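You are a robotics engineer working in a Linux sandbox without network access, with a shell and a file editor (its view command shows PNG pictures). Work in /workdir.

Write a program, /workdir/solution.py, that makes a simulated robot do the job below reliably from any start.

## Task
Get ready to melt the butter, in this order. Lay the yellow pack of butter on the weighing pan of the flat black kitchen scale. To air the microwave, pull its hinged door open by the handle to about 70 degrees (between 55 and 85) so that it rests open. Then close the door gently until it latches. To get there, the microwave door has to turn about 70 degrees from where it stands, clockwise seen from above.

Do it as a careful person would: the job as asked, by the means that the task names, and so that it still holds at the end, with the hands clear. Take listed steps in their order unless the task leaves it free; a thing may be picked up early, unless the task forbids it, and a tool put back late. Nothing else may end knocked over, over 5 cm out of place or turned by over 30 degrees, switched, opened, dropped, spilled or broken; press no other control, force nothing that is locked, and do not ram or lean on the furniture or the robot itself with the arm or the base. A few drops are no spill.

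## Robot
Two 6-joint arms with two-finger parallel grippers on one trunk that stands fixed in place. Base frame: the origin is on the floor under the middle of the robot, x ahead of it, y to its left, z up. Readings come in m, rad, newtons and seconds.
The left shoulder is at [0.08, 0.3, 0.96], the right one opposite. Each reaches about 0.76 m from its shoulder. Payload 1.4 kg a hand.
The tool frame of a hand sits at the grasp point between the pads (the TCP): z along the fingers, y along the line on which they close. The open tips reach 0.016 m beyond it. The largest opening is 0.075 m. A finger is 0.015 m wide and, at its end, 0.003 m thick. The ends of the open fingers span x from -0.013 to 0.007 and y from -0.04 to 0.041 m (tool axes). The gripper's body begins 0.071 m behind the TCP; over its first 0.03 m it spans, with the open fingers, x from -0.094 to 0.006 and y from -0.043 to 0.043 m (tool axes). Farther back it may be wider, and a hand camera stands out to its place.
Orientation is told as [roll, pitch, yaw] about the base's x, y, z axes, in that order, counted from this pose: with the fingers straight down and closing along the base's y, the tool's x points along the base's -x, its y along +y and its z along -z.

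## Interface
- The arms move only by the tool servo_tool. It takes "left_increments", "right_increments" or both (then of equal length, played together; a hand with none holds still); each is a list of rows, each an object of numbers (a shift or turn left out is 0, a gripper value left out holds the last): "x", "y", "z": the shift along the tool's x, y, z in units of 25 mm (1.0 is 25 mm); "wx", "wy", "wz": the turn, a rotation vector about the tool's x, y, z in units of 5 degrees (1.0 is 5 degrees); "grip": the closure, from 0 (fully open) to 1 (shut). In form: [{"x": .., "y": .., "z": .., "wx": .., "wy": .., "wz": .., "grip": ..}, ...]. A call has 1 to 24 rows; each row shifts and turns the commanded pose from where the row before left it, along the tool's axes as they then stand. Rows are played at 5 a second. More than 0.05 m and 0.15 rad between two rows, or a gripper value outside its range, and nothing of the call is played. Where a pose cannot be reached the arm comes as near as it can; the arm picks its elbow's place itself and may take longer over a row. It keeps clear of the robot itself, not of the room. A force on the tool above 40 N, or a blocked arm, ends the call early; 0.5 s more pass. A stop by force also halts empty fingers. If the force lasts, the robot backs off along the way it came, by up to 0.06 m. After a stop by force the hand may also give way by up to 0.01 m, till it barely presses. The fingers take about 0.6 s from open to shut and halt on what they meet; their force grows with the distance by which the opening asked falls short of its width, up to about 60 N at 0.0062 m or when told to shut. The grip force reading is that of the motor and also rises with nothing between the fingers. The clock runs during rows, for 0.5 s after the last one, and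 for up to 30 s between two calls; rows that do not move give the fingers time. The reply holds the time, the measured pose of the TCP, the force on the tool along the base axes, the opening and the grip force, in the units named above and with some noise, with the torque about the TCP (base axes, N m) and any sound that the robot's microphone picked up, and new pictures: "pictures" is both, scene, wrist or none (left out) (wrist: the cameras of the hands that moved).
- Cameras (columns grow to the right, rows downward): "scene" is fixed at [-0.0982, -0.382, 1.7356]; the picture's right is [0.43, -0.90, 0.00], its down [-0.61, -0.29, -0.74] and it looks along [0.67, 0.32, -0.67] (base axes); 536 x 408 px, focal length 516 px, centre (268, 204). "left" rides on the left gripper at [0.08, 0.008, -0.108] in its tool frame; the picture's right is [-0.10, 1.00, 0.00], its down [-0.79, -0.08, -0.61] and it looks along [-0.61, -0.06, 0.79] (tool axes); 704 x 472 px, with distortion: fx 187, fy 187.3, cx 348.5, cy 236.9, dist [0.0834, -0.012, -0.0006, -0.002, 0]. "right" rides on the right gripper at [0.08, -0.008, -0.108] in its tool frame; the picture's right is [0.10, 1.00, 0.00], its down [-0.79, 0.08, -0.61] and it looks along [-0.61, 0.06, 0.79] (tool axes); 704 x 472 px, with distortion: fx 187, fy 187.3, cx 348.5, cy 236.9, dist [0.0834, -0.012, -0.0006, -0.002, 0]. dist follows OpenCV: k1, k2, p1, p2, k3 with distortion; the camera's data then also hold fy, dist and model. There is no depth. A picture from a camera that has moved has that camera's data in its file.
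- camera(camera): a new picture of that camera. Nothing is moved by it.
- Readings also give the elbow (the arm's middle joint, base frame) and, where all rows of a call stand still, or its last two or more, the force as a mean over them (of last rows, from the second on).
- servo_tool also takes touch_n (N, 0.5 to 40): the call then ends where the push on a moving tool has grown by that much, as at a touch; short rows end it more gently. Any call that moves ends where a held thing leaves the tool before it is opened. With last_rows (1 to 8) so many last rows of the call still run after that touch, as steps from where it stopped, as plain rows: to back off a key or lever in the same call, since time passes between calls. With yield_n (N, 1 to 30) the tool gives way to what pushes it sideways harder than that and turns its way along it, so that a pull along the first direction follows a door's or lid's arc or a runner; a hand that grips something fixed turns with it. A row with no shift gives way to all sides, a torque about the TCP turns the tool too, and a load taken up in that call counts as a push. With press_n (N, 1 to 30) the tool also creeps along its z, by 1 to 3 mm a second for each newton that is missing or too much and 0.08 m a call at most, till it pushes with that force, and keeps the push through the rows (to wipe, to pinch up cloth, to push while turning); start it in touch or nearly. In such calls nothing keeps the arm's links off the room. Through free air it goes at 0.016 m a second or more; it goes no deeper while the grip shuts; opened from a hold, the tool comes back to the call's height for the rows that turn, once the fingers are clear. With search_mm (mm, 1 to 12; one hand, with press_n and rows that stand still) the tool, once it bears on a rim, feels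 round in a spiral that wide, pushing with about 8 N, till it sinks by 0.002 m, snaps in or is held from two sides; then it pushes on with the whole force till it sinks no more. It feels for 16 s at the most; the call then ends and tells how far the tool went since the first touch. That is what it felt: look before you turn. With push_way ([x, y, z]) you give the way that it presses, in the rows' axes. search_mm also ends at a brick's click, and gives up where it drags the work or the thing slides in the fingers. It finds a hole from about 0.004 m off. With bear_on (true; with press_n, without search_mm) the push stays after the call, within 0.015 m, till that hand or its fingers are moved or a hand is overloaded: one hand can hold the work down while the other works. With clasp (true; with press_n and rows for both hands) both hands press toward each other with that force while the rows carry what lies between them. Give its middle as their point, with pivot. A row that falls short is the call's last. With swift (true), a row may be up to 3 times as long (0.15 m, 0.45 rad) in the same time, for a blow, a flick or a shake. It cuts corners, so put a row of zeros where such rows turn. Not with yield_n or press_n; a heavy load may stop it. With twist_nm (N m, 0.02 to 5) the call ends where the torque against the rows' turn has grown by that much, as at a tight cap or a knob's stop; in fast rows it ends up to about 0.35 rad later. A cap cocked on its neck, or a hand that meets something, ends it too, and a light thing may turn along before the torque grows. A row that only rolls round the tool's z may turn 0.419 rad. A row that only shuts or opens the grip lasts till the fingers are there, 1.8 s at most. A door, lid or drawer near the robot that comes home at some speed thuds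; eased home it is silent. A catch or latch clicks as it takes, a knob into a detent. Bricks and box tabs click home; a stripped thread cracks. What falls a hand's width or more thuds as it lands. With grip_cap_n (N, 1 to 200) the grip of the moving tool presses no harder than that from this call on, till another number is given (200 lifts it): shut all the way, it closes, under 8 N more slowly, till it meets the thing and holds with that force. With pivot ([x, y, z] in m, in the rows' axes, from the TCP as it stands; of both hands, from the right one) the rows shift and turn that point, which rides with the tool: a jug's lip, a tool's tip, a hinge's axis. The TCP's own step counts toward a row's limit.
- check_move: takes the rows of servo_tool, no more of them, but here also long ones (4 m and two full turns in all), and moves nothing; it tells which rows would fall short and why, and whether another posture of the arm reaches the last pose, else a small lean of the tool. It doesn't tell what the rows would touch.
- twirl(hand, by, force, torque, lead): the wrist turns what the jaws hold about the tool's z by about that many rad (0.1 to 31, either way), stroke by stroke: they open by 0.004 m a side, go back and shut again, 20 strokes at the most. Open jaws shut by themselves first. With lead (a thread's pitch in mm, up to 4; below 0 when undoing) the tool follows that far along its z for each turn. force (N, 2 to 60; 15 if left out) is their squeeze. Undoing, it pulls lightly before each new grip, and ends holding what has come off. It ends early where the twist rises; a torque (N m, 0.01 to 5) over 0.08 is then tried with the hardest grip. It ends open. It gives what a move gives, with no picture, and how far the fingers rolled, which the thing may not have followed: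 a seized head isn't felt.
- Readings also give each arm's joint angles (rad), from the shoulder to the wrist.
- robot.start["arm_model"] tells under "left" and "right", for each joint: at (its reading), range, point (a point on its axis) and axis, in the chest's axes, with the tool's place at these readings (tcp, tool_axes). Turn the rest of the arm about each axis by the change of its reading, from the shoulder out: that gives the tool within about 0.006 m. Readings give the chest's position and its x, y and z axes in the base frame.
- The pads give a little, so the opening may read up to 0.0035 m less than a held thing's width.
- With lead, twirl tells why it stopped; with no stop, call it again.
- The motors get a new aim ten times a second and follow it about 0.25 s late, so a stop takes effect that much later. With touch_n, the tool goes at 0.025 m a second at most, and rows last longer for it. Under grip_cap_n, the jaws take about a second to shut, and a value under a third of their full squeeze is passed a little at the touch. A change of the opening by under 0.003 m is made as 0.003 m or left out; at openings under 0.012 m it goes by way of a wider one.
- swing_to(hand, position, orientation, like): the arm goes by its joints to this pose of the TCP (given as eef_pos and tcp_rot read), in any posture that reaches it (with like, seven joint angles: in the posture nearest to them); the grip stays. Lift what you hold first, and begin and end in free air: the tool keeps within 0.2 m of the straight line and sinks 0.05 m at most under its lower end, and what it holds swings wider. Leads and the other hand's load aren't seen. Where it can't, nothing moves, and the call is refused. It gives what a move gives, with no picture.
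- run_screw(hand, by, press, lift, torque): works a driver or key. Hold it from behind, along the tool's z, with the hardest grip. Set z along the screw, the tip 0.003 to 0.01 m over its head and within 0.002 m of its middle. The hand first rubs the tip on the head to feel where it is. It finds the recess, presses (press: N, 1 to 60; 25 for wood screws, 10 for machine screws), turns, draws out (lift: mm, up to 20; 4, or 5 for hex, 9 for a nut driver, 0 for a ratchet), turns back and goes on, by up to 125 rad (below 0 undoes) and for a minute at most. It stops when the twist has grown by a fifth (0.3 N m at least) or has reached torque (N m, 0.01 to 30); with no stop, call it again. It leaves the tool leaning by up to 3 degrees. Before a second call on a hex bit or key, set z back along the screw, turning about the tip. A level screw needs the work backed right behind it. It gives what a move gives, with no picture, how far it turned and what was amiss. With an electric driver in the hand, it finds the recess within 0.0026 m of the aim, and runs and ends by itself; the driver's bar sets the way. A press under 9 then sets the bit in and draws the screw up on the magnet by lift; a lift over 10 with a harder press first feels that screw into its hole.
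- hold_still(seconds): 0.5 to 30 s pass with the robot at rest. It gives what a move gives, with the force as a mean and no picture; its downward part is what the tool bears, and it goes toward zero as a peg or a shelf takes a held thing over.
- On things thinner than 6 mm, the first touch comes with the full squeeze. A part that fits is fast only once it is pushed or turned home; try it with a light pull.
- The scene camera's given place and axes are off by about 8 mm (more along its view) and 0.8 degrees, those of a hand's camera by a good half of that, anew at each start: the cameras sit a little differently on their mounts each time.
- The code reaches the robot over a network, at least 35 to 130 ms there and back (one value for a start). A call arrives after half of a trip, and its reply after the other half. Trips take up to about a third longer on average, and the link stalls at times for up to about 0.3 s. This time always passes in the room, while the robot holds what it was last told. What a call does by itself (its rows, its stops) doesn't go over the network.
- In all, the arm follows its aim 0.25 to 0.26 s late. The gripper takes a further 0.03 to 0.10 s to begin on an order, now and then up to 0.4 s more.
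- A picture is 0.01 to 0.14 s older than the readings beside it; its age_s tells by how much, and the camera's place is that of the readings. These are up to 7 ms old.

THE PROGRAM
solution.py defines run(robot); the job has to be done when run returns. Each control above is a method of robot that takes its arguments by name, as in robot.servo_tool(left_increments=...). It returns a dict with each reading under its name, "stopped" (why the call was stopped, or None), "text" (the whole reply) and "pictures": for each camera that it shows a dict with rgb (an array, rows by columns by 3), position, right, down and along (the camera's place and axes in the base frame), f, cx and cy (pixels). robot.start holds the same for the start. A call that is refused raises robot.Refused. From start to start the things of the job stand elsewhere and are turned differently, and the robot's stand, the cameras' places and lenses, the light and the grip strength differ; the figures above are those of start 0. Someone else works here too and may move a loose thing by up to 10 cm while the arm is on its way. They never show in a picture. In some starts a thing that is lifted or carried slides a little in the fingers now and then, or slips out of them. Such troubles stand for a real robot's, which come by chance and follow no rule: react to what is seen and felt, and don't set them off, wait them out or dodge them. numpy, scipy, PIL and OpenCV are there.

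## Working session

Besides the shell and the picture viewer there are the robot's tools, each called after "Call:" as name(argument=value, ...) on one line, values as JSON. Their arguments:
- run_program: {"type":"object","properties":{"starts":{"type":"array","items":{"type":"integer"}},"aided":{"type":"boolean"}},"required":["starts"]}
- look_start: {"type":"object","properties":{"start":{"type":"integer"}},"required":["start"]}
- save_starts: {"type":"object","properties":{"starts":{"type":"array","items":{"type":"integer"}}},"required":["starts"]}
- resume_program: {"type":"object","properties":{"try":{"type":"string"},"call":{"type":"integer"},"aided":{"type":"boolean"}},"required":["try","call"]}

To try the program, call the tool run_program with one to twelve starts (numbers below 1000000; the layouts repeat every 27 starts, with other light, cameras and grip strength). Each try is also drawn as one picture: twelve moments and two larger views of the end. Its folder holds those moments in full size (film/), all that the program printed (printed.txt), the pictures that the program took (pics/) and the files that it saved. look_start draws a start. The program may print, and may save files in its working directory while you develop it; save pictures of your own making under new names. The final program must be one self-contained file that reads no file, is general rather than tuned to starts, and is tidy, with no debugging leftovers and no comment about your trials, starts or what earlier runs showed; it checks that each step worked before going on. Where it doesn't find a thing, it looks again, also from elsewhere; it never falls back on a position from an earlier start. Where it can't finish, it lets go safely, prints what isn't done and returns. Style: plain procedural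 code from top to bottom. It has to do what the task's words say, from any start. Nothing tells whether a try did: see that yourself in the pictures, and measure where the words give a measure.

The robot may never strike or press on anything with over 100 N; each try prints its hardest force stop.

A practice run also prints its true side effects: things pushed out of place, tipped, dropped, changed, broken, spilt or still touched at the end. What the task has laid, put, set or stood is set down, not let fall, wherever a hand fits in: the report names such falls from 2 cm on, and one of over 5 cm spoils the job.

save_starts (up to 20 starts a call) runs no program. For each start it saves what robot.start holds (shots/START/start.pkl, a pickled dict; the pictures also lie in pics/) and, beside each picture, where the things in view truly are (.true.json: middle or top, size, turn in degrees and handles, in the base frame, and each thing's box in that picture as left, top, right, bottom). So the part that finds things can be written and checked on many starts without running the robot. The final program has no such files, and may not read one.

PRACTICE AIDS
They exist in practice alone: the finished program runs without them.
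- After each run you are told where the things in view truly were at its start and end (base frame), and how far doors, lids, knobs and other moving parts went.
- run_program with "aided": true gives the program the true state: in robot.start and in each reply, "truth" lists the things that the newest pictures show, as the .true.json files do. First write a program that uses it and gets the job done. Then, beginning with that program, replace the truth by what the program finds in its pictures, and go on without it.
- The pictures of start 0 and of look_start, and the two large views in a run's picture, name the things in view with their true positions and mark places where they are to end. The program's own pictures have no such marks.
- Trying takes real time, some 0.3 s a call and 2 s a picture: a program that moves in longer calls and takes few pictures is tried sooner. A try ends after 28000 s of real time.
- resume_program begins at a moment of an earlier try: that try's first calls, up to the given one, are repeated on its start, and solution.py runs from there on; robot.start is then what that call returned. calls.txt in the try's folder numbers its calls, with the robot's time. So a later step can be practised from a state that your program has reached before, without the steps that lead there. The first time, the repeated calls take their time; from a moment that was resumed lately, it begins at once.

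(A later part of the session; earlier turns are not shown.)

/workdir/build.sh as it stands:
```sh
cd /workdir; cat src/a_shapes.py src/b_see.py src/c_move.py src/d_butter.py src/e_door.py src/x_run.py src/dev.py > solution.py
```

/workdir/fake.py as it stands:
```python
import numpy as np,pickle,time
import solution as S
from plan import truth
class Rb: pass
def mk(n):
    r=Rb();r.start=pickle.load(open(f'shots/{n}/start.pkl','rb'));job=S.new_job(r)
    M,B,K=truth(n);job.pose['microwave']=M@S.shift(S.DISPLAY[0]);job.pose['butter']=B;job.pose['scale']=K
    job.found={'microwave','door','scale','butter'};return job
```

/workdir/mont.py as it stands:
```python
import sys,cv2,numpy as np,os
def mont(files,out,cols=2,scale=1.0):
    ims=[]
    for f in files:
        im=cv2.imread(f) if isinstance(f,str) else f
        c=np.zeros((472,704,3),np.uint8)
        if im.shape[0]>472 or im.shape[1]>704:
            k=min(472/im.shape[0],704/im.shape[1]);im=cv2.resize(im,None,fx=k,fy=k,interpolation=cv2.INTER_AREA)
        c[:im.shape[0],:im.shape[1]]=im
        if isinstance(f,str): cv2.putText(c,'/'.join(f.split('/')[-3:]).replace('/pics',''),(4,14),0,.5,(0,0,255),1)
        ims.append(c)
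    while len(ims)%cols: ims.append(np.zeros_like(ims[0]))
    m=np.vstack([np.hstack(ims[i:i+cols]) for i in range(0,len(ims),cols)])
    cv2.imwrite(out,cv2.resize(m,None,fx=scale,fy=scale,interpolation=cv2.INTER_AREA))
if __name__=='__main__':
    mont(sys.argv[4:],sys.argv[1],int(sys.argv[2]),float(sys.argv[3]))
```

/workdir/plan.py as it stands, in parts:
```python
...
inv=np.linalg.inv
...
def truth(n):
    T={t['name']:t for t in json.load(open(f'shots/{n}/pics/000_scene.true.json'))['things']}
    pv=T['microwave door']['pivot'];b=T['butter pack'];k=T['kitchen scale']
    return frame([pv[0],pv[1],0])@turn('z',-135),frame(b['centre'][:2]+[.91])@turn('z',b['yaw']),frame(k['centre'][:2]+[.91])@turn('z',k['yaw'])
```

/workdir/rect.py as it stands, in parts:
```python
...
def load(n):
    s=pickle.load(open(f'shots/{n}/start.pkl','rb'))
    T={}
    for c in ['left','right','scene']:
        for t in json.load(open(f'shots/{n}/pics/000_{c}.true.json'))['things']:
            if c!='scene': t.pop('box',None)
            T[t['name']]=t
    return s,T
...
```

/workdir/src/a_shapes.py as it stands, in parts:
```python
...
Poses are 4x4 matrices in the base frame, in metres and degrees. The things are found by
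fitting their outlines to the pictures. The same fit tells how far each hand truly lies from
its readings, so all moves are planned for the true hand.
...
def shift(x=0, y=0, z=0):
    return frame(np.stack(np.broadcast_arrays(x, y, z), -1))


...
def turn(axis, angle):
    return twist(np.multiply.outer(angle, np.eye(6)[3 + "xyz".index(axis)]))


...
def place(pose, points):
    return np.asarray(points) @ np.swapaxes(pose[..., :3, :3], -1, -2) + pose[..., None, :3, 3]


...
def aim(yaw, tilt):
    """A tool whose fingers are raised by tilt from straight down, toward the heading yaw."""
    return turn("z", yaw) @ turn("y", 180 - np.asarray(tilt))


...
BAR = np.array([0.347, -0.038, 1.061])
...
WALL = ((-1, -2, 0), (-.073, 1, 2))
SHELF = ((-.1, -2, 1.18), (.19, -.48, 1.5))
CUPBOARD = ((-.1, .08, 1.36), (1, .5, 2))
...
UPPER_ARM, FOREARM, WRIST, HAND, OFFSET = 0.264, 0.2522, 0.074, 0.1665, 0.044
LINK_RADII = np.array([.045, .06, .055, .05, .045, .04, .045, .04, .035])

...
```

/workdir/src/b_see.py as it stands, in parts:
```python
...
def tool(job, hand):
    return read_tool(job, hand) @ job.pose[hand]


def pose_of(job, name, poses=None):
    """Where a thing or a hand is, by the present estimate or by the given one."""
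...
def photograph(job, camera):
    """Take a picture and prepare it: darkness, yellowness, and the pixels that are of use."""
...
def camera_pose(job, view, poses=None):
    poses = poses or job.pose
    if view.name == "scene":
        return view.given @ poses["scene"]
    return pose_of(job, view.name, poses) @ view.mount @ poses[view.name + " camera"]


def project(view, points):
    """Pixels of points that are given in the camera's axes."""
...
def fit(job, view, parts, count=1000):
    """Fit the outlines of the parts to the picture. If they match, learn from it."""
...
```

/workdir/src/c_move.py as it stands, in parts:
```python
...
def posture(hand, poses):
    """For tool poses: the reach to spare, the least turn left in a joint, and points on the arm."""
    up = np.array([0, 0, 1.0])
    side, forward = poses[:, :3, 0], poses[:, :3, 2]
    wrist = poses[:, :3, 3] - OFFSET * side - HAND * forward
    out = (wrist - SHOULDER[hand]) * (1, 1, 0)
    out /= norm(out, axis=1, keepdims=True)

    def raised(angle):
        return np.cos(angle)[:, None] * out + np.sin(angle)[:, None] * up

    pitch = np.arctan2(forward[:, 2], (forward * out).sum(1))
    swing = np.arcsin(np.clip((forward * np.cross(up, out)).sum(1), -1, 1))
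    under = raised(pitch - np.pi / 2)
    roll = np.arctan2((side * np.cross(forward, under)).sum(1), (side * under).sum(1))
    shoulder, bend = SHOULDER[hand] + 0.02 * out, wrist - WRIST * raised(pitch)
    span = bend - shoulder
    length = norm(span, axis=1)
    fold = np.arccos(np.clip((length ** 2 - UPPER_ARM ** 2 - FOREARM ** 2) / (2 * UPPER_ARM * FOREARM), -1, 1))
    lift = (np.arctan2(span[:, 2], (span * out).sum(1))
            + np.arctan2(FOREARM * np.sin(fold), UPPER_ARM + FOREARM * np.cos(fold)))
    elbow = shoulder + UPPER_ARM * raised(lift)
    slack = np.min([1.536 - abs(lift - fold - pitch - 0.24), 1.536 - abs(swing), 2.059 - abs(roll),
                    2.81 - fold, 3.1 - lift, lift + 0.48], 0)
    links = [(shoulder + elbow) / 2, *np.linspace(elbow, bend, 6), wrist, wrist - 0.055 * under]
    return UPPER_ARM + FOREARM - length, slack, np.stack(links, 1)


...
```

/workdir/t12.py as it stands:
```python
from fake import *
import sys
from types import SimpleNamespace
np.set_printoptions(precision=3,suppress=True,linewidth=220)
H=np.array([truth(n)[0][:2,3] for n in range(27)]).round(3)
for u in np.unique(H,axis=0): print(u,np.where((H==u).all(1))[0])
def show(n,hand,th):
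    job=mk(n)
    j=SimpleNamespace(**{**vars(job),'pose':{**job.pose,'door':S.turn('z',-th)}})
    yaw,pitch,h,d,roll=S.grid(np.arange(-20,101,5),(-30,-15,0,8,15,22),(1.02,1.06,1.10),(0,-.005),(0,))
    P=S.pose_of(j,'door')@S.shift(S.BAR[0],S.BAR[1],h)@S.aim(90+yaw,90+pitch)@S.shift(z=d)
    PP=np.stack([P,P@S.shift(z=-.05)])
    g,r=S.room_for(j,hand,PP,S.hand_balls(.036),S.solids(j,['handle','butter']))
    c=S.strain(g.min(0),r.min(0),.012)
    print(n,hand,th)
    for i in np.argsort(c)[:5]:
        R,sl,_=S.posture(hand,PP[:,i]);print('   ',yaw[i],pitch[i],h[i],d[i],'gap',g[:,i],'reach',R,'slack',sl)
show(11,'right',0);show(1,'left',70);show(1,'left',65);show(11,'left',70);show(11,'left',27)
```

View /workdir/runs/008_start8/film.png

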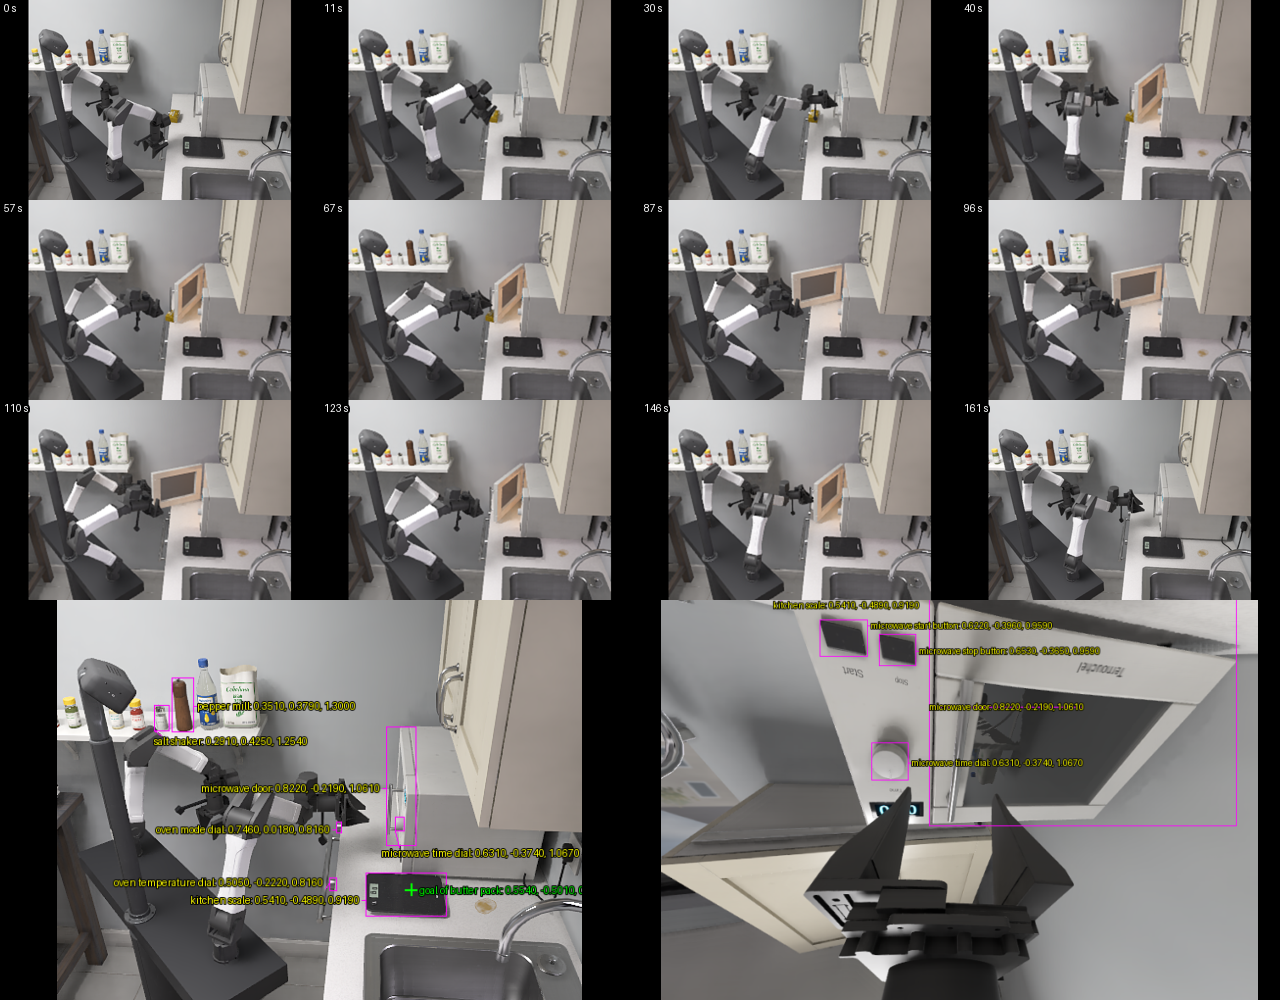

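```bash
cd /workdir; python - <<'E'
import cv2,numpy as np
a=cv2.imread('runs/008_start8/film/06_87s.png');print(a.shape)
b=cv2.imread('runs/008_start8/film/00_0s.png')
h,w=a.shape[:2]
c=lambda i:cv2.resize(i[int(.12*h):int(.68*h),:int(.6*w)],(800,int(800*.56*h/.6/w)),interpolation=cv2.INTER_CUBIC)
cv2.imwrite('tmp/a.png',np.hstack([c(a),c(b)]))
E
cat runs/008_start8/film/*.json 2>/dev/null | head; python mont.py tmp/b.png 3 0.7 shots/8/pics/000_left.png shots/1/pics/000_left.png shots/0/pics/000_left.png shots/8/pics/000_scene.png shots/9/pics/000_scene.png shots/11/pics/000_scene.png
```

```text
(400, 640, 3)
```

View /workdir/tmp/a.png

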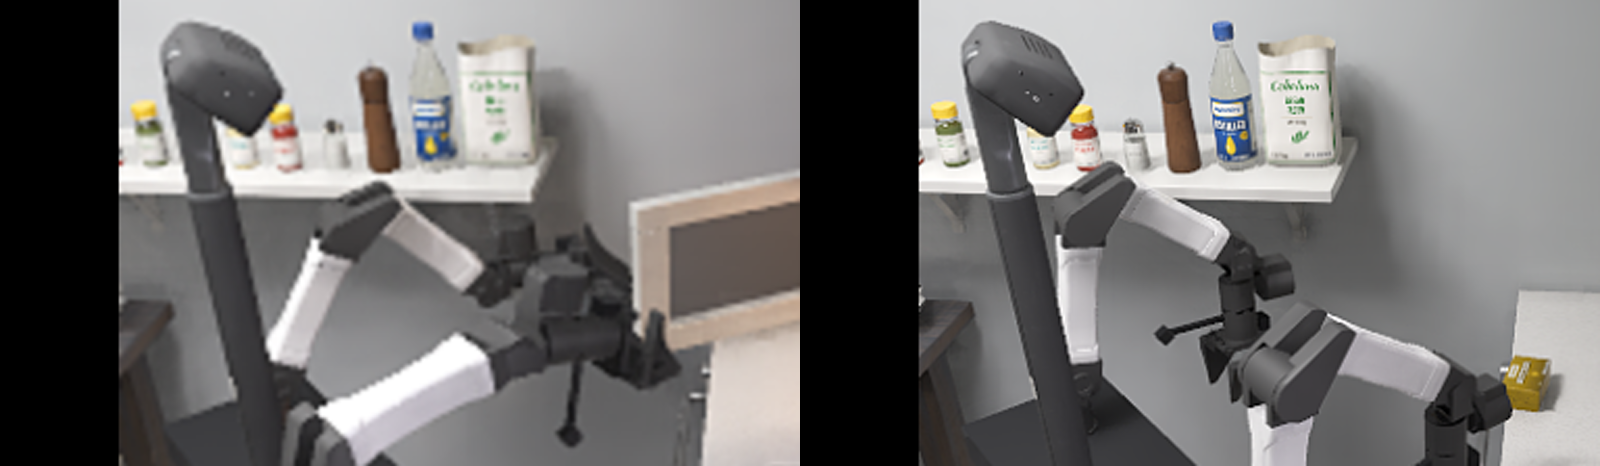

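View /workdir/tmp/b.png

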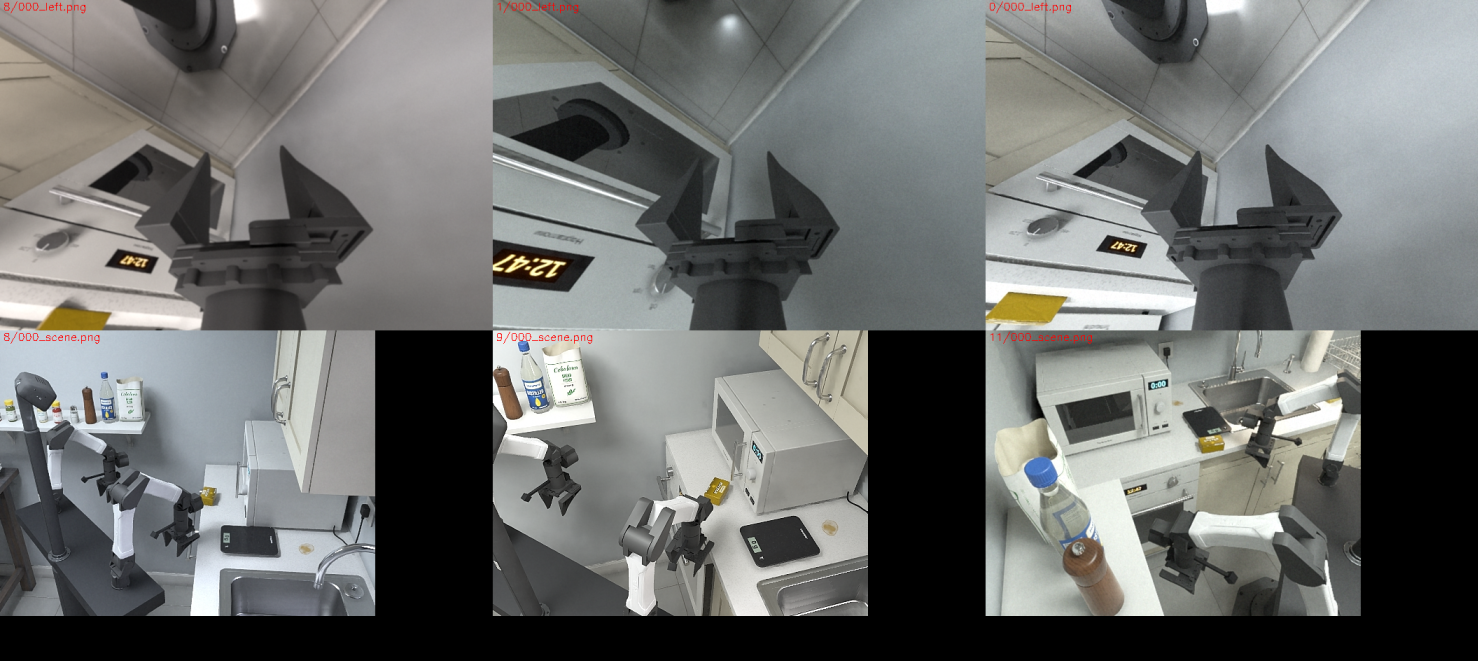

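```bash
cd /workdir; cat > t14.py <<'E'
from fake import *
import json,cv2
from types import SimpleNamespace
ims=[];seen=set()
for n in range(40):
    T={t['name']:t for t in json.load(open(f'shots/{n}/pics/000_scene.true.json'))['things']}
    job=mk(n)
    for k in T:
        if k not in seen and ('mill' in k or 'shaker' in k or 'bottle' in k or 'flour' in k or 'jar' in k or 'bag' in k):
            seen.add(k);print(k,(S.inv(S.pose_of(job,'microwave'))@np.r_[T[k]['centre'],1])[:3],T[k].get('size'))
    job.robot.camera=lambda camera:job.robot.start
    v=S.photograph(job,'scene')
    ok=[S.fit(job,v,S.FRONT,1000),S.fit(job,v,{'scale':S.SCALE_EDGES})]
    C=S.inv(S.camera_pose(job,v))@S.pose_of(job,'microwave')
    P=S.project(v,S.place(C,[[.19,-.48,1.21],[.19,-.48,1.18],[.19,-.55,1.21],[.12,-.48,1.21]]))
    if 15<P[0,0]<v.rgb.shape[1]-15 and 15<P[0,1]<v.rgb.shape[0]-15 and ok[0]:
        c=P[0].astype(int);im=np.pad(job.robot.start['pictures']['scene']['rgb'][...,::-1],((50,50),(50,50),(0,0)))[c[1]+10:c[1]+90,c[0]+10:c[0]+90]
        im=cv2.resize(im,None,fx=4,fy=4,interpolation=cv2.INTER_CUBIC);Q=((P-c+40.5)*4).astype(int)
        for q in Q[1:]:cv2.line(im,tuple(Q[0].tolist()),tuple(q.tolist()),(0,0,255),1)
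        cv2.putText(im,f'{n} {ok[1]}',(4,14),0,.5,(0,0,255),1);ims.append(im)
print(len(ims));ims=(ims+[0*ims[0]]*20)[:15]
cv2.imwrite('tmp/a.png',np.vstack([np.hstack(ims[i:i+5]) for i in (0,5,10)]))
E
python t14.py
```

```text
white vinegar bottle [ 0.0771 -0.6569  1.326 ] [0.066, 0.066, 0.233]
pepper mill [ 0.0969 -0.7418  1.3   ] [0.056, 0.056, 0.18]
salt shaker [ 0.1068 -0.8167  1.254 ] [0.042, 0.042, 0.088]
bag of flour [ 0.0467 -0.5515  1.304 ] [0.121, 0.081, 0.188]
chili flake jar [ 0.1068 -0.9001  1.26  ] [0.043, 0.043, 0.1]
40
```

View /workdir/tmp/a.png

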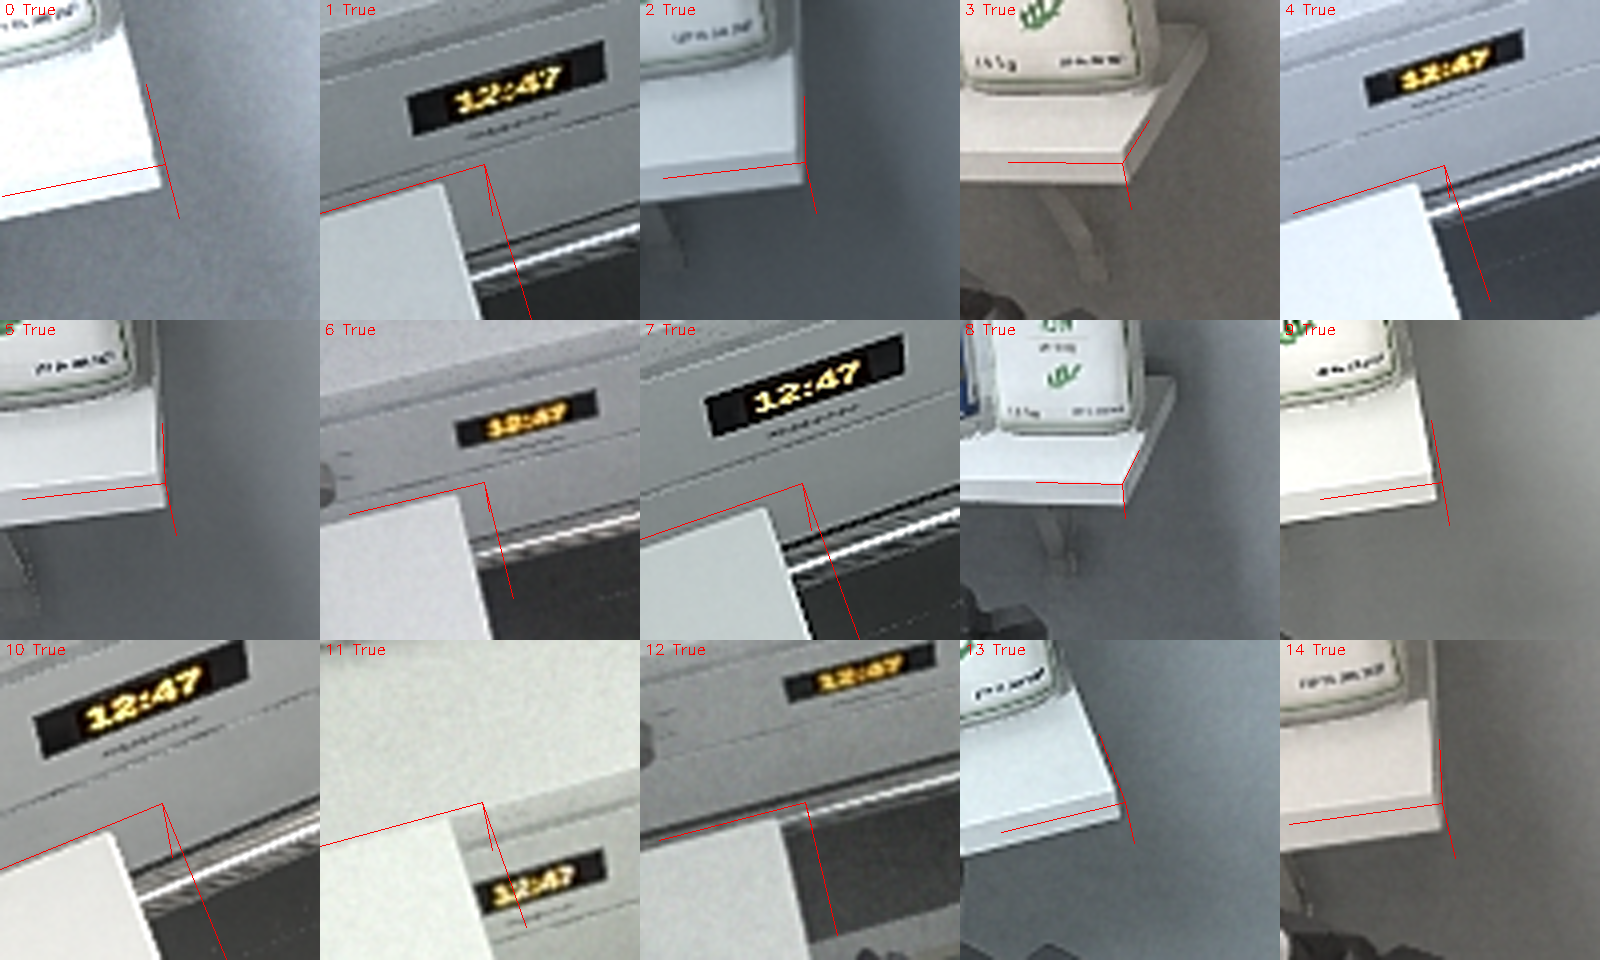

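```bash
cd /workdir; python - <<'E'
s=open('src/c_move.py').read()
s=s.replace("""    links = [(shoulder + elbow) / 2, *np.linspace(elbow, bend, 6), wrist, wrist - 0.055 * under]
""","""    crook = elbow + 0.06 * raised(lift - fold + 1.33)
    links = [(shoulder + elbow) / 2, elbow, *np.linspace(crook, bend, 8), wrist, wrist - 0.055 * under]
""")
open('src/c_move.py','w').write(s)
s=open('src/a_shapes.py').read()
s=s.replace("LINK_RADII = np.array([.045, .06, .055, .05, .045, .04, .045, .04, .035])","LINK_RADII = np.array([.05, .06, .055] + [.05] * 7 + [.04, .04])")
s=s.replace("SHELF = ((-.1, -2, 1.18), (.19, -.48, 1.5))","SHELF = ((-.1, -2, 1.19), (.18, -.48, 1.5))")
open('src/a_shapes.py','w').write(s)
E
sh build.sh; cat > t15.py <<'E'
from fake import *
log=pickle.load(open('runs/008_start8/log.pkl','rb'));job=mk(8)
for i in (34,35,36,39,41,42,46,47,55):
    job.reading=log[i][2];P=S.tool(job,'left')[None]
    _,_,L=S.posture('left',P);q=S.place(S.inv(S.pose_of(job,'microwave')),L[0]);lo,hi=map(np.array,S.SHELF)
    print(i,np.linalg.norm(np.maximum(np.maximum(lo-q,q-hi),0),axis=1).round(3),(L[0,1]-job.reading['left_elbow']).round(3))
E
python t15.py; sed -i 's/^show(11.*/show(8,"left",70);show(8,"left",65);show(8,"left",61);show(1,"left",65);show(1,"left",61);show(0,"left",65);show(8,"right",61);show(1,"right",61)/; s/^for u in/#for u in/; s/np.argsort(c)\[:5\]/np.argsort(c)[:3]/' t12.py; python t12.py
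```

```text
34 [0.188 0.123 0.107 0.099 0.092 0.093 0.102 0.117 0.135 0.156 0.136 0.084] [-0. -0.  0.]
35 [0.18  0.104 0.083 0.072 0.063 0.066 0.08  0.1   0.124 0.149 0.134 0.08 ] [ 0. -0.  0.]
36 [0.179 0.104 0.082 0.071 0.062 0.065 0.079 0.099 0.123 0.148 0.133 0.08 ] [-0.  0.  0.]
39 [0.179 0.103 0.081 0.069 0.06  0.062 0.076 0.096 0.12  0.145 0.131 0.077] [-0.    -0.     0.001]
41 [0.179 0.105 0.083 0.072 0.063 0.064 0.077 0.097 0.121 0.146 0.135 0.081] [-0. -0.  0.]
42 [0.179 0.106 0.084 0.072 0.063 0.064 0.077 0.097 0.121 0.146 0.135 0.08 ] [-0.     0.     0.001]
46 [0.182 0.134 0.109 0.097 0.085 0.075 0.075 0.087 0.106 0.129 0.122 0.067] [-0.001  0.    -0.   ]
47 [0.183 0.137 0.112 0.1   0.088 0.077 0.077 0.087 0.105 0.127 0.121 0.066] [-0.     0.    -0.001]
55 [0.182 0.111 0.093 0.082 0.07  0.065 0.069 0.082 0.101 0.122 0.119 0.064] [ 0.     0.001 -0.   ]
8 left 70
    90.0 0.0 1.02 -0.005 gap [0.005 0.017] reach [0.148 0.195] slack [0.784 0.698]
    90.0 8.0 1.02 -0.005 gap [0.005 0.018] reach [0.16  0.209] slack [0.518 0.394]
    90.0 8.0 1.06 -0.005 gap [0.005 0.017] reach [0.15  0.198] slack [0.653 0.545]
8 left 65
    80.0 8.0 1.02 -0.005 gap [0.012 0.023] reach [0.163 0.212] slack [0.509 0.386]
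    80.0 0.0 1.02 -0.005 gap [0.012 0.023] reach [0.151 0.197] slack [0.777 0.694]
    80.0 8.0 1.06 -0.005 gap [0.012 0.023] reach [0.153 0.201] slack [0.645 0.538]
8 left 61
    80.0 8.0 1.02 -0.005 gap [0.012 0.028] reach [0.166 0.216] slack [0.505 0.383]
    80.0 8.0 1.06 -0.005 gap [0.012 0.028] reach [0.156 0.205] slack [0.642 0.537]
    70.0 8.0 1.06 -0.005 gap [0.012 0.023] reach [0.151 0.198] slack [0.645 0.538]
1 left 65
    80.0 8.0 1.06 -0.005 gap [0.012 0.023] reach [0.194 0.241] slack [0.571 0.484]
    80.0 8.0 1.02 -0.005 gap [0.012 0.026] reach [0.205 0.253] slack [0.42  0.312]
    80.0 0.0 1.02 -0.005 gap [0.012 0.028] reach [0.192 0.237] slack [0.701 0.642]
1 left 61
    75.0 15.0 1.06 -0.005 gap [0.012 0.031] reach [0.205 0.254] slack [0.328 0.201]
    80.0 0.0 1.02 -0.005 gap [0.012 0.029] reach [0.197 0.244] slack [0.694 0.636]
    80.0 8.0 1.06 -0.005 gap [0.012 0.028] reach [0.199 0.247] slack [0.569 0.485]
0 left 65
    80.0 8.0 1.02 -0.005 gap [0.012 0.028] reach [0.179 0.225] slack [0.466 0.351]
    80.0 8.0 1.06 -0.005 gap [0.012 0.023] reach [0.169 0.214] slack [0.607 0.508]
    70.0 15.0 1.06 -0.005 gap [0.012 0.021] reach [0.162 0.202] slack [0.355 0.213]
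8 right 61
    85.0 0.0 1.02 -0.005 gap [0.009 0.025] reach [0.021 0.038] slack [0.365 0.282]
    85.0 8.0 1.02 -0.005 gap [0.009 0.024] reach [0.026 0.042] slack [0.38  0.305]
    85.0 8.0 1.06 -0.005 gap [0.009 0.024] reach [0.02  0.037] slack [0.38  0.305]
1 right 61
    85.0 0.0 1.02 -0.005 gap [0.009 0.025] reach [0.018 0.031] slack [0.279 0.196]
    85.0 8.0 1.02 -0.005 gap [0.009 0.024] reach [0.021 0.031] slack [0.302 0.228]
    85.0 8.0 1.06 -0.005 gap [0.009 0.024] reach [0.016 0.026] slack [0.302 0.228]
```

```bash
cd /workdir; cat > t16.py <<'E'
from fake import *
lo,hi=map(np.array,S.SHELF)
for n in (8,1,0,12,7):
  job=mk(n);M=S.pose_of(job,'microwave');print('layout',n,' cols theta 60 63 66 70; forearm-axis distance to shelf')
  for pitch,h in ((0,1.06),(0,1.02),(15,1.02),(25,1.02),(25,1.06)):
    out=[]
    for yaw in (70,80,90):
        th=np.array([60,63,66,70.])
        P=M@S.turn('z',-th)@S.shift(S.BAR[0],S.BAR[1],h)@S.aim(90+yaw,90+pitch)@S.shift(z=-.004)
        R,sl,L=S.posture('left',P);q=S.place(S.inv(M),L.reshape(-1,3)).reshape(L.shape)
        d=np.linalg.norm(np.maximum(np.maximum(lo-q,q-hi),0),axis=-1)
        out.append('%d: %s sl%.2f'%(yaw,(d[:,:10].min(1)*1000).round().astype(int),sl.min()))
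    print('  ',pitch,h,*out)
E
python t16.py
```

```text
layout 8  cols theta 60 63 66 70; forearm-axis distance to shelf
   0 1.06 70: [63 48 36 19] sl0.91 80: [80 65 50 33] sl0.91 90: [96 81 66 47] sl0.91
   0 1.02 70: [71 57 45 28] sl0.78 80: [87 73 59 43] sl0.77 90: [103  88  74  56] sl0.77
   15 1.02 70: [74 59 46 32] sl0.29 80: [90 76 61 44] sl0.29 90: [106  92  77  58] sl0.29
   25 1.02 70: [70 56 44 35] sl-0.00 80: [86 71 57 41] sl0.00 90: [102  88  73  54] sl0.00
   25 1.06 70: [73 59 47 30] sl0.11 80: [89 74 60 44] sl0.12 90: [104  90  76  57] sl0.12
layout 1  cols theta 60 63 66 70; forearm-axis distance to shelf
   0 1.06 70: [66 51 36 22] sl0.84 80: [82 67 53 33] sl0.85 90: [98 83 69 49] sl0.85
   0 1.02 70: [73 58 44 29] sl0.70 80: [89 75 60 41] sl0.69 90: [104  90  76  57] sl0.70
   15 1.02 70: [72 57 42 25] sl0.18 80: [89 74 59 39] sl0.18 90: [105  91  76  56] sl0.18
   25 1.02 70: [63 48 34 22] sl-0.14 80: [81 65 50 31] sl-0.12 90: [98 83 67 47] sl-0.12
   25 1.06 70: [70 55 40 27] sl-0.02 80: [87 72 57 38] sl0.01 90: [103  88  74  54] sl0.01
layout 0  cols theta 60 63 66 70; forearm-axis distance to shelf
   0 1.06 70: [77 62 49 33] sl0.76 80: [94 79 64 46] sl0.88 90: [111  96  80  61] sl0.87
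   0 1.02 70: [89 75 61 45] sl0.74 80: [105  91  77  58] sl0.73 90: [121 106  92  74] sl0.73
   15 1.02 70: [93 79 65 49] sl0.23 80: [109  95  81  62] sl0.23 90: [125 111  96  78] sl0.23
   25 1.02 70: [86 72 59 47] sl-0.08 80: [103  88  74  56] sl-0.07 90: [119 105  90  71] sl-0.07
   25 1.06 70: [91 77 63 50] sl0.03 80: [108  93  79  60] sl0.06 90: [123 109  95  76] sl0.06
layout 12  cols theta 60 63 66 70; forearm-axis distance to shelf
   0 1.06 70: [86 72 60 45] sl0.69 80: [103  88  74  57] sl0.91 90: [119 104  89  70] sl0.91
   0 1.02 70: [102  89  77  62] sl0.69 80: [119 104  90  75] sl0.78 90: [136 121 106  87] sl0.77
   15 1.02 70: [112 100  88  75] sl0.28 80: [128 114 101  86] sl0.29 90: [144 130 116  99] sl0.29
   25 1.02 70: [111  98  87  79] sl-0.01 80: [126 113 100  85] sl-0.00 90: [141 127 114  97] sl0.00
   25 1.06 70: [112  99  87  76] sl0.10 80: [127 113 101  85] sl0.12 90: [142 128 115  98] sl0.12
layout 7  cols theta 60 63 66 70; forearm-axis distance to shelf
   0 1.06 70: [75 62 49 37] sl0.83 80: [92 77 64 46] sl0.95 90: [109  93  78  61] sl0.95
   0 1.02 70: [89 75 62 49] sl0.83 80: [105  91  76  59] sl0.81 90: [120 106  92  73] sl0.81
   15 1.02 70: [96 82 70 58] sl0.34 80: [112  98  84  67] sl0.34 90: [128 114  99  81] sl0.34
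   25 1.02 70: [94 81 70 62] sl0.06 80: [109  95  82  67] sl0.06 90: [125 111  97  79] sl0.06
   25 1.06 70: [95 82 70 58] sl0.16 80: [111  97  83  67] sl0.17 90: [126 112  98  80] sl0.17
```

```bash
cd /workdir; grep 'fit left' runs/008_start8/dbg.txt; cp solution.py tmp/sol_keep.py; cp runs/008_start8/solution.py solution.py; python replay.py runs/008_start8 > /dev/null; cp tmp/sol_keep.py solution.py; python mont.py tmp/a.png 3 0.8 tmp/ov_008_start8_0{25,30,43,48,52,62}.png
```

```text
  #25 fit left NO 41/54 chi 4 0.2s left err [0. 0. 0.] [-0.  0.  0.] mount [-0.  0. -0.] 
  #25 fit left ok 117/119 chi 6 0.4s microwave [ 0.9388 -0.068  -0.0004] -134.1 door 26.9 left err [7.7 1.4 1.7] [-0.3  2.5  3.5] mount [ 0.1 -2.1 -0.9]
  #30 fit left NO 37/54 chi 3 0.2s left err [7.7 1.4 1.7] [-0.3  2.5  3.5] mount [ 0.1 -2.1 -0.9] 
  #30 fit left ok 111/121 chi 0 0.4s microwave [ 0.9387 -0.0679 -0.0004] -134.0 door 26.9 left err [8.3 0.7 1.7] [-0.2  2.5  3.5] mount [ 0.1 -2.2 -1. ]
  #43 fit left ok 54/54 chi 9 0.2s left err [14.6  2.3 -1.6] [-0.2  2.6  3.4] mount [-1.   1.2  6. ] 
  #43 fit left ok 100/119 chi 23 0.4s microwave [ 0.9386 -0.0685 -0.    ] -134.0 door 60.9 left err [12.4  4.4 -1.4] [0.3 2.4 2. ] mount [-1.   1.2  6. ]
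  #48 fit left ok 54/54 chi 0 0.2s left err [12.5  4.4 -1.9] [0.4 2.4 1.9] mount [-0.9  1.   6.5] 
  #48 fit left ok 125/135 chi 3 0.4s microwave [ 0.9386 -0.0685 -0.0001] -134.0 door 60.8 left err [12.5  4.5 -3.6] [0.3 2.2 1.5] mount [-0.9  1.   6.5]
  #52 fit left NO 36/54 chi 0 0.2s left err [12.5  4.5 -3.6] [0.3 2.2 1.5] mount [-0.9  1.   6.5] 
  #52 fit left ok 117/127 chi 1 0.4s microwave [ 0.9386 -0.0685 -0.0001] -134.0 door 60.8 left err [12.9  3.8 -3.9] [0.4 2.2 1.6] mount [-0.9  1.   6.5]
  #62 fit left NO 43/54 chi 0 0.2s left err [12.9  3.8 -3.9] [0.4 2.2 1.6] mount [-0.9  1.   6.5] 
  #62 fit left ok 112/119 chi 7 0.4s microwave [ 0.9389 -0.0687 -0.0001] -134.1 door 25.3 left err [17.5  5.3 -1.2] [0.4 2.4 2.6] mount [-0.9  1.   6.5]
```

View /workdir/tmp/a.png

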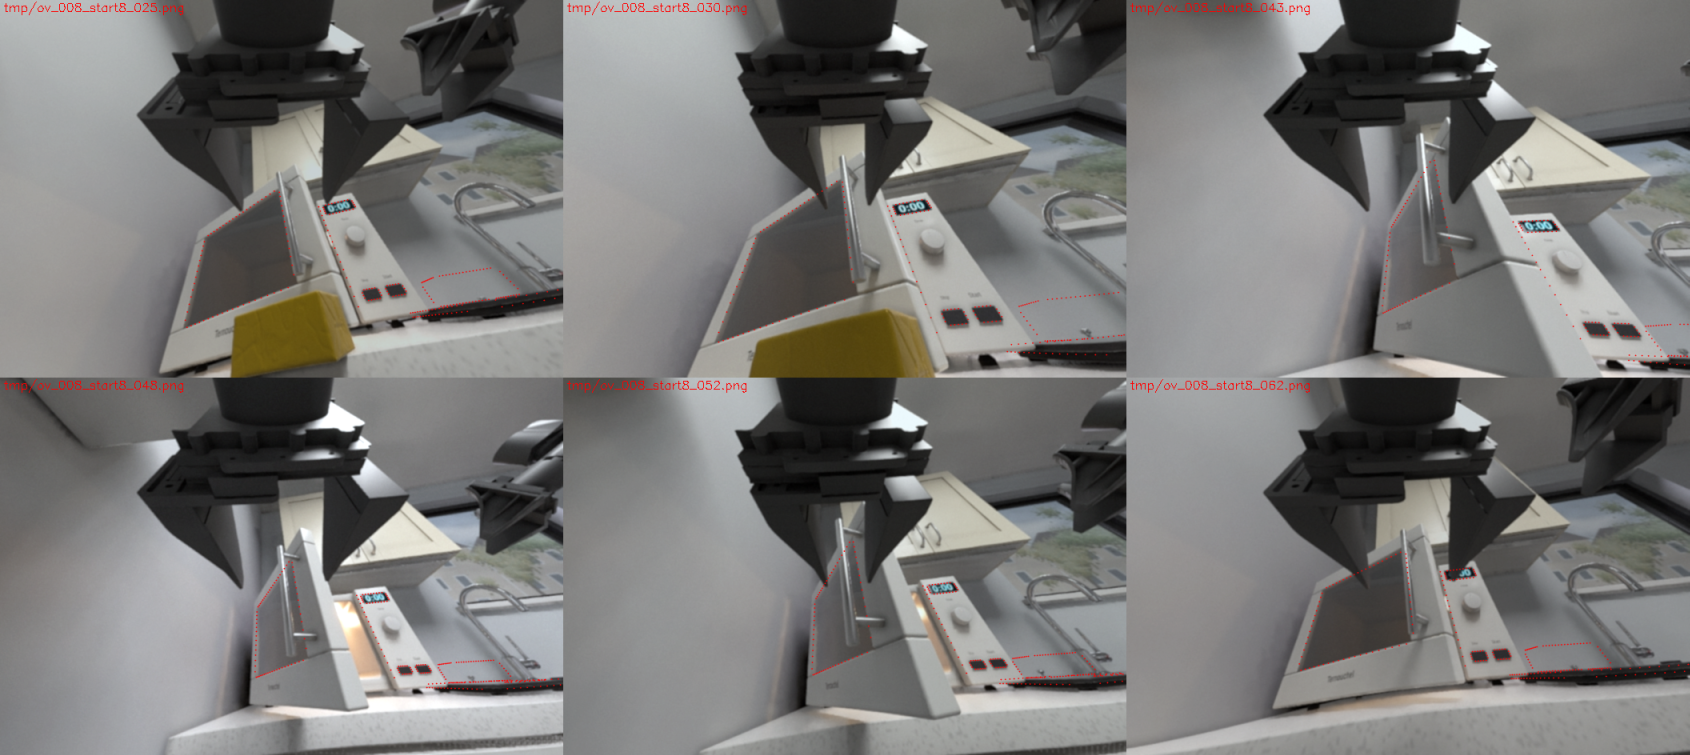

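```bash
cd /workdir; cat > t15.py <<'E'
from fake import *
lo,hi=map(np.array,S.SHELF)
for n in range(27):
    job=mk(n);P=S.tool(job,'left')[None]
    _,_,L=S.posture('left',P);q=S.place(S.inv(S.pose_of(job,'microwave')),L[0])
    print(n,P[0,:3,3].round(2),(np.linalg.norm(np.maximum(np.maximum(lo-q,q-hi),0),axis=1)*1000).round().astype(int),job.reading['left_force'])
job=mk(8);log=pickle.load(open('runs/008_start8/log.pkl','rb'))
for i in (35,39,41,42,55,63,64):
    job.reading=log[i][2];P=S.tool(job,'left')[None]
    _,_,L=S.posture('left',P);q=S.place(S.inv(S.pose_of(job,'microwave')),L[0]);print(i,q[[1,2,4,6,9,10,11]].round(3).tolist())
E
python t15.py
```

```text
0 [0.31 0.3  0.88] [225 189 164 144 125 105  85  69  63  69 141 139] [-0.9, 0.3, 0.2]
1 [0.49 0.2  0.77] [192 100  48  59  78  97 117 136 157 180 253 264] [-0.5, 0.1, 1.3]
2 [0.3  0.3  0.89] [225 190 165 145 125 105  85  69  62  67 139 137] [0.3, -0.1, 0.8]
3 [0.4  0.3  0.88] [294 230 209 187 166 144 123 105  92  87 150 140] [-0.9, -0.4, 0.0]
4 [0.3  0.3  0.89] [225 189 165 144 124 104  84  67  60  65 137 136] [-0.6, 1.0, -0.3]
5 [0.31 0.3  0.88] [225 189 164 144 124 104  84  69  63  70 141 139] [-0.3, 0.8, -0.2]
6 [0.31 0.3  0.88] [225 189 164 143 123 103  83  67  62  69 140 138] [-1.1, 0.4, -0.4]
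7 [0.31 0.3  0.88] [224 189 164 144 124 104  84  68  63  69 141 138] [-0.1, -0.3, -0.2]
8 [0.3  0.24 0.87] [185 144 122 107  92  77  63  59  67  83 156 155] [0.1, -0.1, 0.4]
9 [0.3  0.25 0.87] [185 145 124 108  93  78  64  58  64  79 152 151] [-0.2, 0.0, -0.1]
10 [0.4  0.3  0.88] [295 231 209 188 167 145 125 107  94  88 151 140] [-0.8, -0.1, 0.7]
11 [0.4  0.3  0.89] [341 280 259 238 217 195 174 155 139 127 176 155] [-0.5, -1.1, 0.8]
12 [0.4  0.3  0.88] [249 180 159 138 116  95  75  60  57  66 139 139] [-0.5, -0.1, -0.3]
13 [0.3  0.25 0.87] [185 145 124 108  93  78  64  58  65  80 153 151] [0.5, 0.6, -0.3]
14 [0.4  0.3  0.89] [249 180 159 137 116  94  74  59  55  64 138 137] [-0.9, 0.1, -0.1]
15 [0.3  0.25 0.87] [185 145 124 109  94  78  64  58  63  78 151 150] [0.1, -0.4, -0.2]
16 [0.4  0.3  0.88] [249 180 158 137 115  94  73  59  56  66 140 140] [-0.6, 0.5, 0.5]
17 [0.31 0.3  0.88] [225 189 164 144 124 105  85  69  63  69 141 138] [0.7, 0.3, 0.6]
18 [0.48 0.2  0.77] [193 103  51  64  82 102 123 143 164 188 260 272] [-0.6, -0.2, -0.6]
19 [0.31 0.3  0.88] [225 189 164 144 124 104  85  69  63  69 141 138] [-0.1, 0.0, -0.3]
20 [0.48 0.18 0.77] [195 105  55  65  82 102 122 142 164 189 261 275] [-1.4, -0.2, 0.1]
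21 [0.31 0.3  0.89] [225 189 164 144 124 104  84  67  61  68 139 137] [-0.3, -0.1, -0.8]
22 [0.4  0.3  0.88] [341 280 259 238 217 195 175 156 140 128 177 156] [0.4, 0.7, -0.2]
23 [0.31 0.3  0.88] [224 189 164 144 124 104  84  68  62  69 141 139] [-1.0, -0.2, 0.0]
24 [0.39 0.3  0.89] [295 231 210 189 167 146 125 106  93  86 148 138] [-0.4, 0.1, 1.3]
25 [0.3  0.3  0.89] [224 189 164 144 124 104  84  67  60  66 138 137] [0.0, -1.3, -0.2]
26 [0.48 0.2  0.76] [194 105  53  67  86 107 127 148 169 193 266 278] [-0.6, -0.5, 0.0]
35 [[0.284, -0.755, 1.186], [0.263, -0.715, 1.226], [0.241, -0.674, 1.173], [0.219, -0.634, 1.12], [0.186, -0.573, 1.041], [0.152, -0.51, 1.056], [0.157, -0.519, 1.11]]
39 [[0.282, -0.756, 1.187], [0.261, -0.717, 1.227], [0.238, -0.676, 1.175], [0.215, -0.635, 1.123], [0.181, -0.574, 1.045], [0.145, -0.51, 1.059], [0.15, -0.519, 1.113]]
41 [[0.285, -0.76, 1.189], [0.263, -0.72, 1.229], [0.241, -0.68, 1.176], [0.219, -0.64, 1.123], [0.185, -0.58, 1.044], [0.15, -0.516, 1.055], [0.153, -0.523, 1.109]]
42 [[0.286, -0.76, 1.189], [0.264, -0.72, 1.229], [0.241, -0.68, 1.176], [0.219, -0.64, 1.123], [0.186, -0.58, 1.044], [0.15, -0.516, 1.055], [0.154, -0.523, 1.11]]
55 [[0.291, -0.756, 1.189], [0.273, -0.719, 1.233], [0.25, -0.673, 1.186], [0.227, -0.627, 1.139], [0.192, -0.557, 1.069], [0.16, -0.491, 1.071], [0.16, -0.492, 1.126]]
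63 [[0.32, -0.828, 1.218], [0.3, -0.797, 1.265], [0.272, -0.75, 1.222], [0.243, -0.703, 1.179], [0.2, -0.633, 1.113], [0.196, -0.626, 1.04], [0.167, -0.58, 1.046]]
64 [[0.32, -0.836, 1.22], [0.299, -0.804, 1.266], [0.268, -0.759, 1.222], [0.238, -0.715, 1.177], [0.192, -0.648, 1.11], [0.19, -0.644, 1.037], [0.159, -0.598, 1.04]]
```

```bash
cd /workdir; cat kin.py | head -40; python - <<'E'
import pickle,numpy as np
np.set_printoptions(precision=3,suppress=True,linewidth=200)
log=pickle.load(open('runs/008_start8/log.pkl','rb'))
m=log[0][2]['arm_model']['left'];print(m)
E
```

```text
import numpy as np
from scipy.spatial.transform import Rotation as Ro
DOWN=np.diag([-1.,1,-1])
def rpy2R(r): return Ro.from_euler('xyz',r).as_matrix()@DOWN
def R2rpy(R): return Ro.from_matrix(R@DOWN).as_euler('xyz')
def aim(yaw,tilt,roll=0):
    return Ro.from_euler('z',yaw,degrees=True).as_matrix()@Ro.from_euler('y',-tilt,degrees=True).as_matrix()@DOWN@Ro.from_euler('z',roll,degrees=True).as_matrix()
def pose(r,h): return np.array(r[h+'_eef_pos']),rpy2R(r[h+'_tcp_rot'])
def fk_model(m,q):
    p=np.array(m['tcp']);R=np.array(m['tool_axes']).T
    for i in range(6,-1,-1):
        a=np.array(m['axis'][i])
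        if not a.any(): continue
        Q=Ro.from_rotvec(a/np.linalg.norm(a)*(q[i]-m['at'][i])).as_matrix();c=np.array(m['point'][i])
        p=c+Q@(p-c);R=Q@R
    return p+[0,0,.96],R
UP,FORE,WR,HAND,OFF=0.264,0.2522,0.0740,0.1665,0.044
def ik(h,p,R):
    s=1 if h=='right' else -1
    base=np.array([.06,-.3*s,.96])
    W=p-R@[OFF,0,HAND];d=W-base
    a=np.arctan2(d[1],d[0]);er=np.array([np.cos(a),np.sin(a),0]);el=np.array([-np.sin(a),np.cos(a),0])
    z=R[:,2];e3=np.arctan2(z[2],z@er);dv=np.arcsin(z@el)
    r=d@er-.02-WR*np.cos(e3);hh=d[2]-WR*np.sin(e3);L=np.hypot(r,hh)
    c=(L*L-UP*UP-FORE*FORE)/(2*UP*FORE);b=np.arccos(np.clip(c,-1,1))
    e1=np.arctan2(hh,r)+np.arctan2(FORE*np.sin(b),UP+FORE*np.cos(b))
    q1=np.pi/2-e1;q3=b+.2402;q4=np.pi/2-e3-q1-q3
    x0=np.sin(e3)*er-np.cos(e3)*np.array([0,0,1.]);y0=np.cross(z,x0)
    ro=np.arctan2(R[:,0]@y0,R[:,0]@x0)
    return np.array([a*s,q1,0,q3,q4,np.pi/2-s*dv,s*ro]),UP+FORE-L
if __name__=='__main__':
    import pickle
    s=pickle.load(open('shots/0/start.pkl','rb'));np.set_printoptions(precision=4,suppress=True)
    rng=np.random.default_rng(0)
    for h in('left','right'):
        m=s['arm_model'][h]
        print(np.abs(pose(s,h)[1]-np.array(m['tool_axes']).T).max())
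        for k in range(4):
            q=np.array(m['at'])+rng.uniform(-.6,.6,7)*[1,1,0,1,1,1,1]*(k>0)
            print(ik(h,*fk_model(m,q))[0]-q)
{'at': [0.19076, 0.15987, 0.0, 2.11167, 0.86324, 1.56504, 0.19234], 'range': [[-2.58309, 3.01942], [-1.53589, 2.05949], [0.0, 0.0], [0.03491, 3.05433], [-1.53589, 1.53589], [0.03491, 3.10669], [-2.05949, 2.05949]], 'point': [[0.06, 0.3, -0.0409], [0.0796, 0.2962, 0.0], [0.0796, 0.2962, 0.0], [0.1209, 0.2882, 0.2606], [0.3428, 0.2454, 0.1485], [0.382, 0.2378, 0.0747], [0.3434, 0.2451, 0.0392]], 'axis': [[0.0, 0.0, -1.0], [0.1896, 0.9819, 0.0], [0.0, 0.0, 0.0], [0.1896, 0.9819, 0.0], [0.1896, 0.9819, 0.0], [0.9818, -0.1896, 0.0067], [-0.0054, 0.007, 1.0]], 'slides': [False, False, False, False, False, False, False], 'tcp': [0.3002, 0.2441, -0.092], 'tool_axes': [[-1.0, -0.0016, -0.0054], [-0.0015, 1.0, -0.007], [0.0054, -0.007, -1.0]]}
```

```bash
cd /workdir; cat > t17.py <<'E'
import pickle,numpy as np,sys
from scipy.spatial.transform import Rotation as Ro
np.set_printoptions(precision=2,suppress=True,linewidth=200)
log=pickle.load(open(sys.argv[1]+'/log.pkl','rb'));h=sys.argv[2]
m=log[0][2]['arm_model'][h]
for k in map(int,sys.argv[3:]):
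    r=log[k][2];q=r[h+'_joint angles'];R=np.eye(3);t=np.zeros(3);tau=[]
    for i in range(7):
        a=np.array(m['axis'][i]);c=np.array(m['point'][i])+[0,0,.96]
        if not a.any(): continue
        A=R@a;C=R@c+t
        tau.append(A@(np.cross(np.array(r[h+'_eef_pos'])-C,r[h+'_force'])+r[h+'_moment']))
        Q=Ro.from_rotvec(a*(q[i]-m['at'][i])).as_matrix();t=R@(c-Q@c)+t;R=R@Q
    print(k,np.array(tau),[l for l in r['text'].split('\n') if 'leant' in l])
E
python t17.py runs/008_start8 left 31 33 34 35 36 37 38 39 40 41 42 46 53 55
```

```text
31 [-0.26 -1.74  0.64 -0.29  0.24 -0.1 ] []
33 [ 0.47 -0.12  0.85  0.16 -0.14  0.06] []
34 [ 0.63 -0.31 -1.8  -0.47 -0.16 -0.03] []
35 [ 2.65  0.77  0.66  0.21 -0.78 -0.01] ['the left forearm leant on something, up to 8 N']
36 [ 4.42  0.02  1.12  0.07 -1.29 -0.03] ['the left forearm leant on something, up to 19 N']
37 [ 5.58  0.42  2.65  0.45 -1.78  0.02] ['the left forearm leant on something, up to 29 N']
38 [ 7.38  0.24  3.32  0.53 -2.49  0.04] ['the left forearm leant on something, up to 33 N']
39 [ 7.9   0.45  3.51  0.56 -2.69  0.02] ['the left forearm leant on something, up to 36 N']
40 [ 8.84  0.97  3.07  0.75 -2.9   0.6 ] ['the left forearm leant on something, up to 42 N']
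41 [ 1.68 -0.72  0.71 -0.05 -0.75  0.19] ['the left forearm leant on something, up to 42 N']
42 [ 0.62 -0.44  0.07 -0.11 -0.24  0.09] ['the left forearm leant on something, up to 7 N']
46 [ 0.03  1.06  0.01  0.18  0.24 -0.05] ['the left forearm leant on something, up to 6 N']
53 [ 0.05 -0.22  1.36  0.32 -0.33  0.08] []
55 [ 0.18 -0.67  0.18 -0.09 -0.18  0.1 ] []
```

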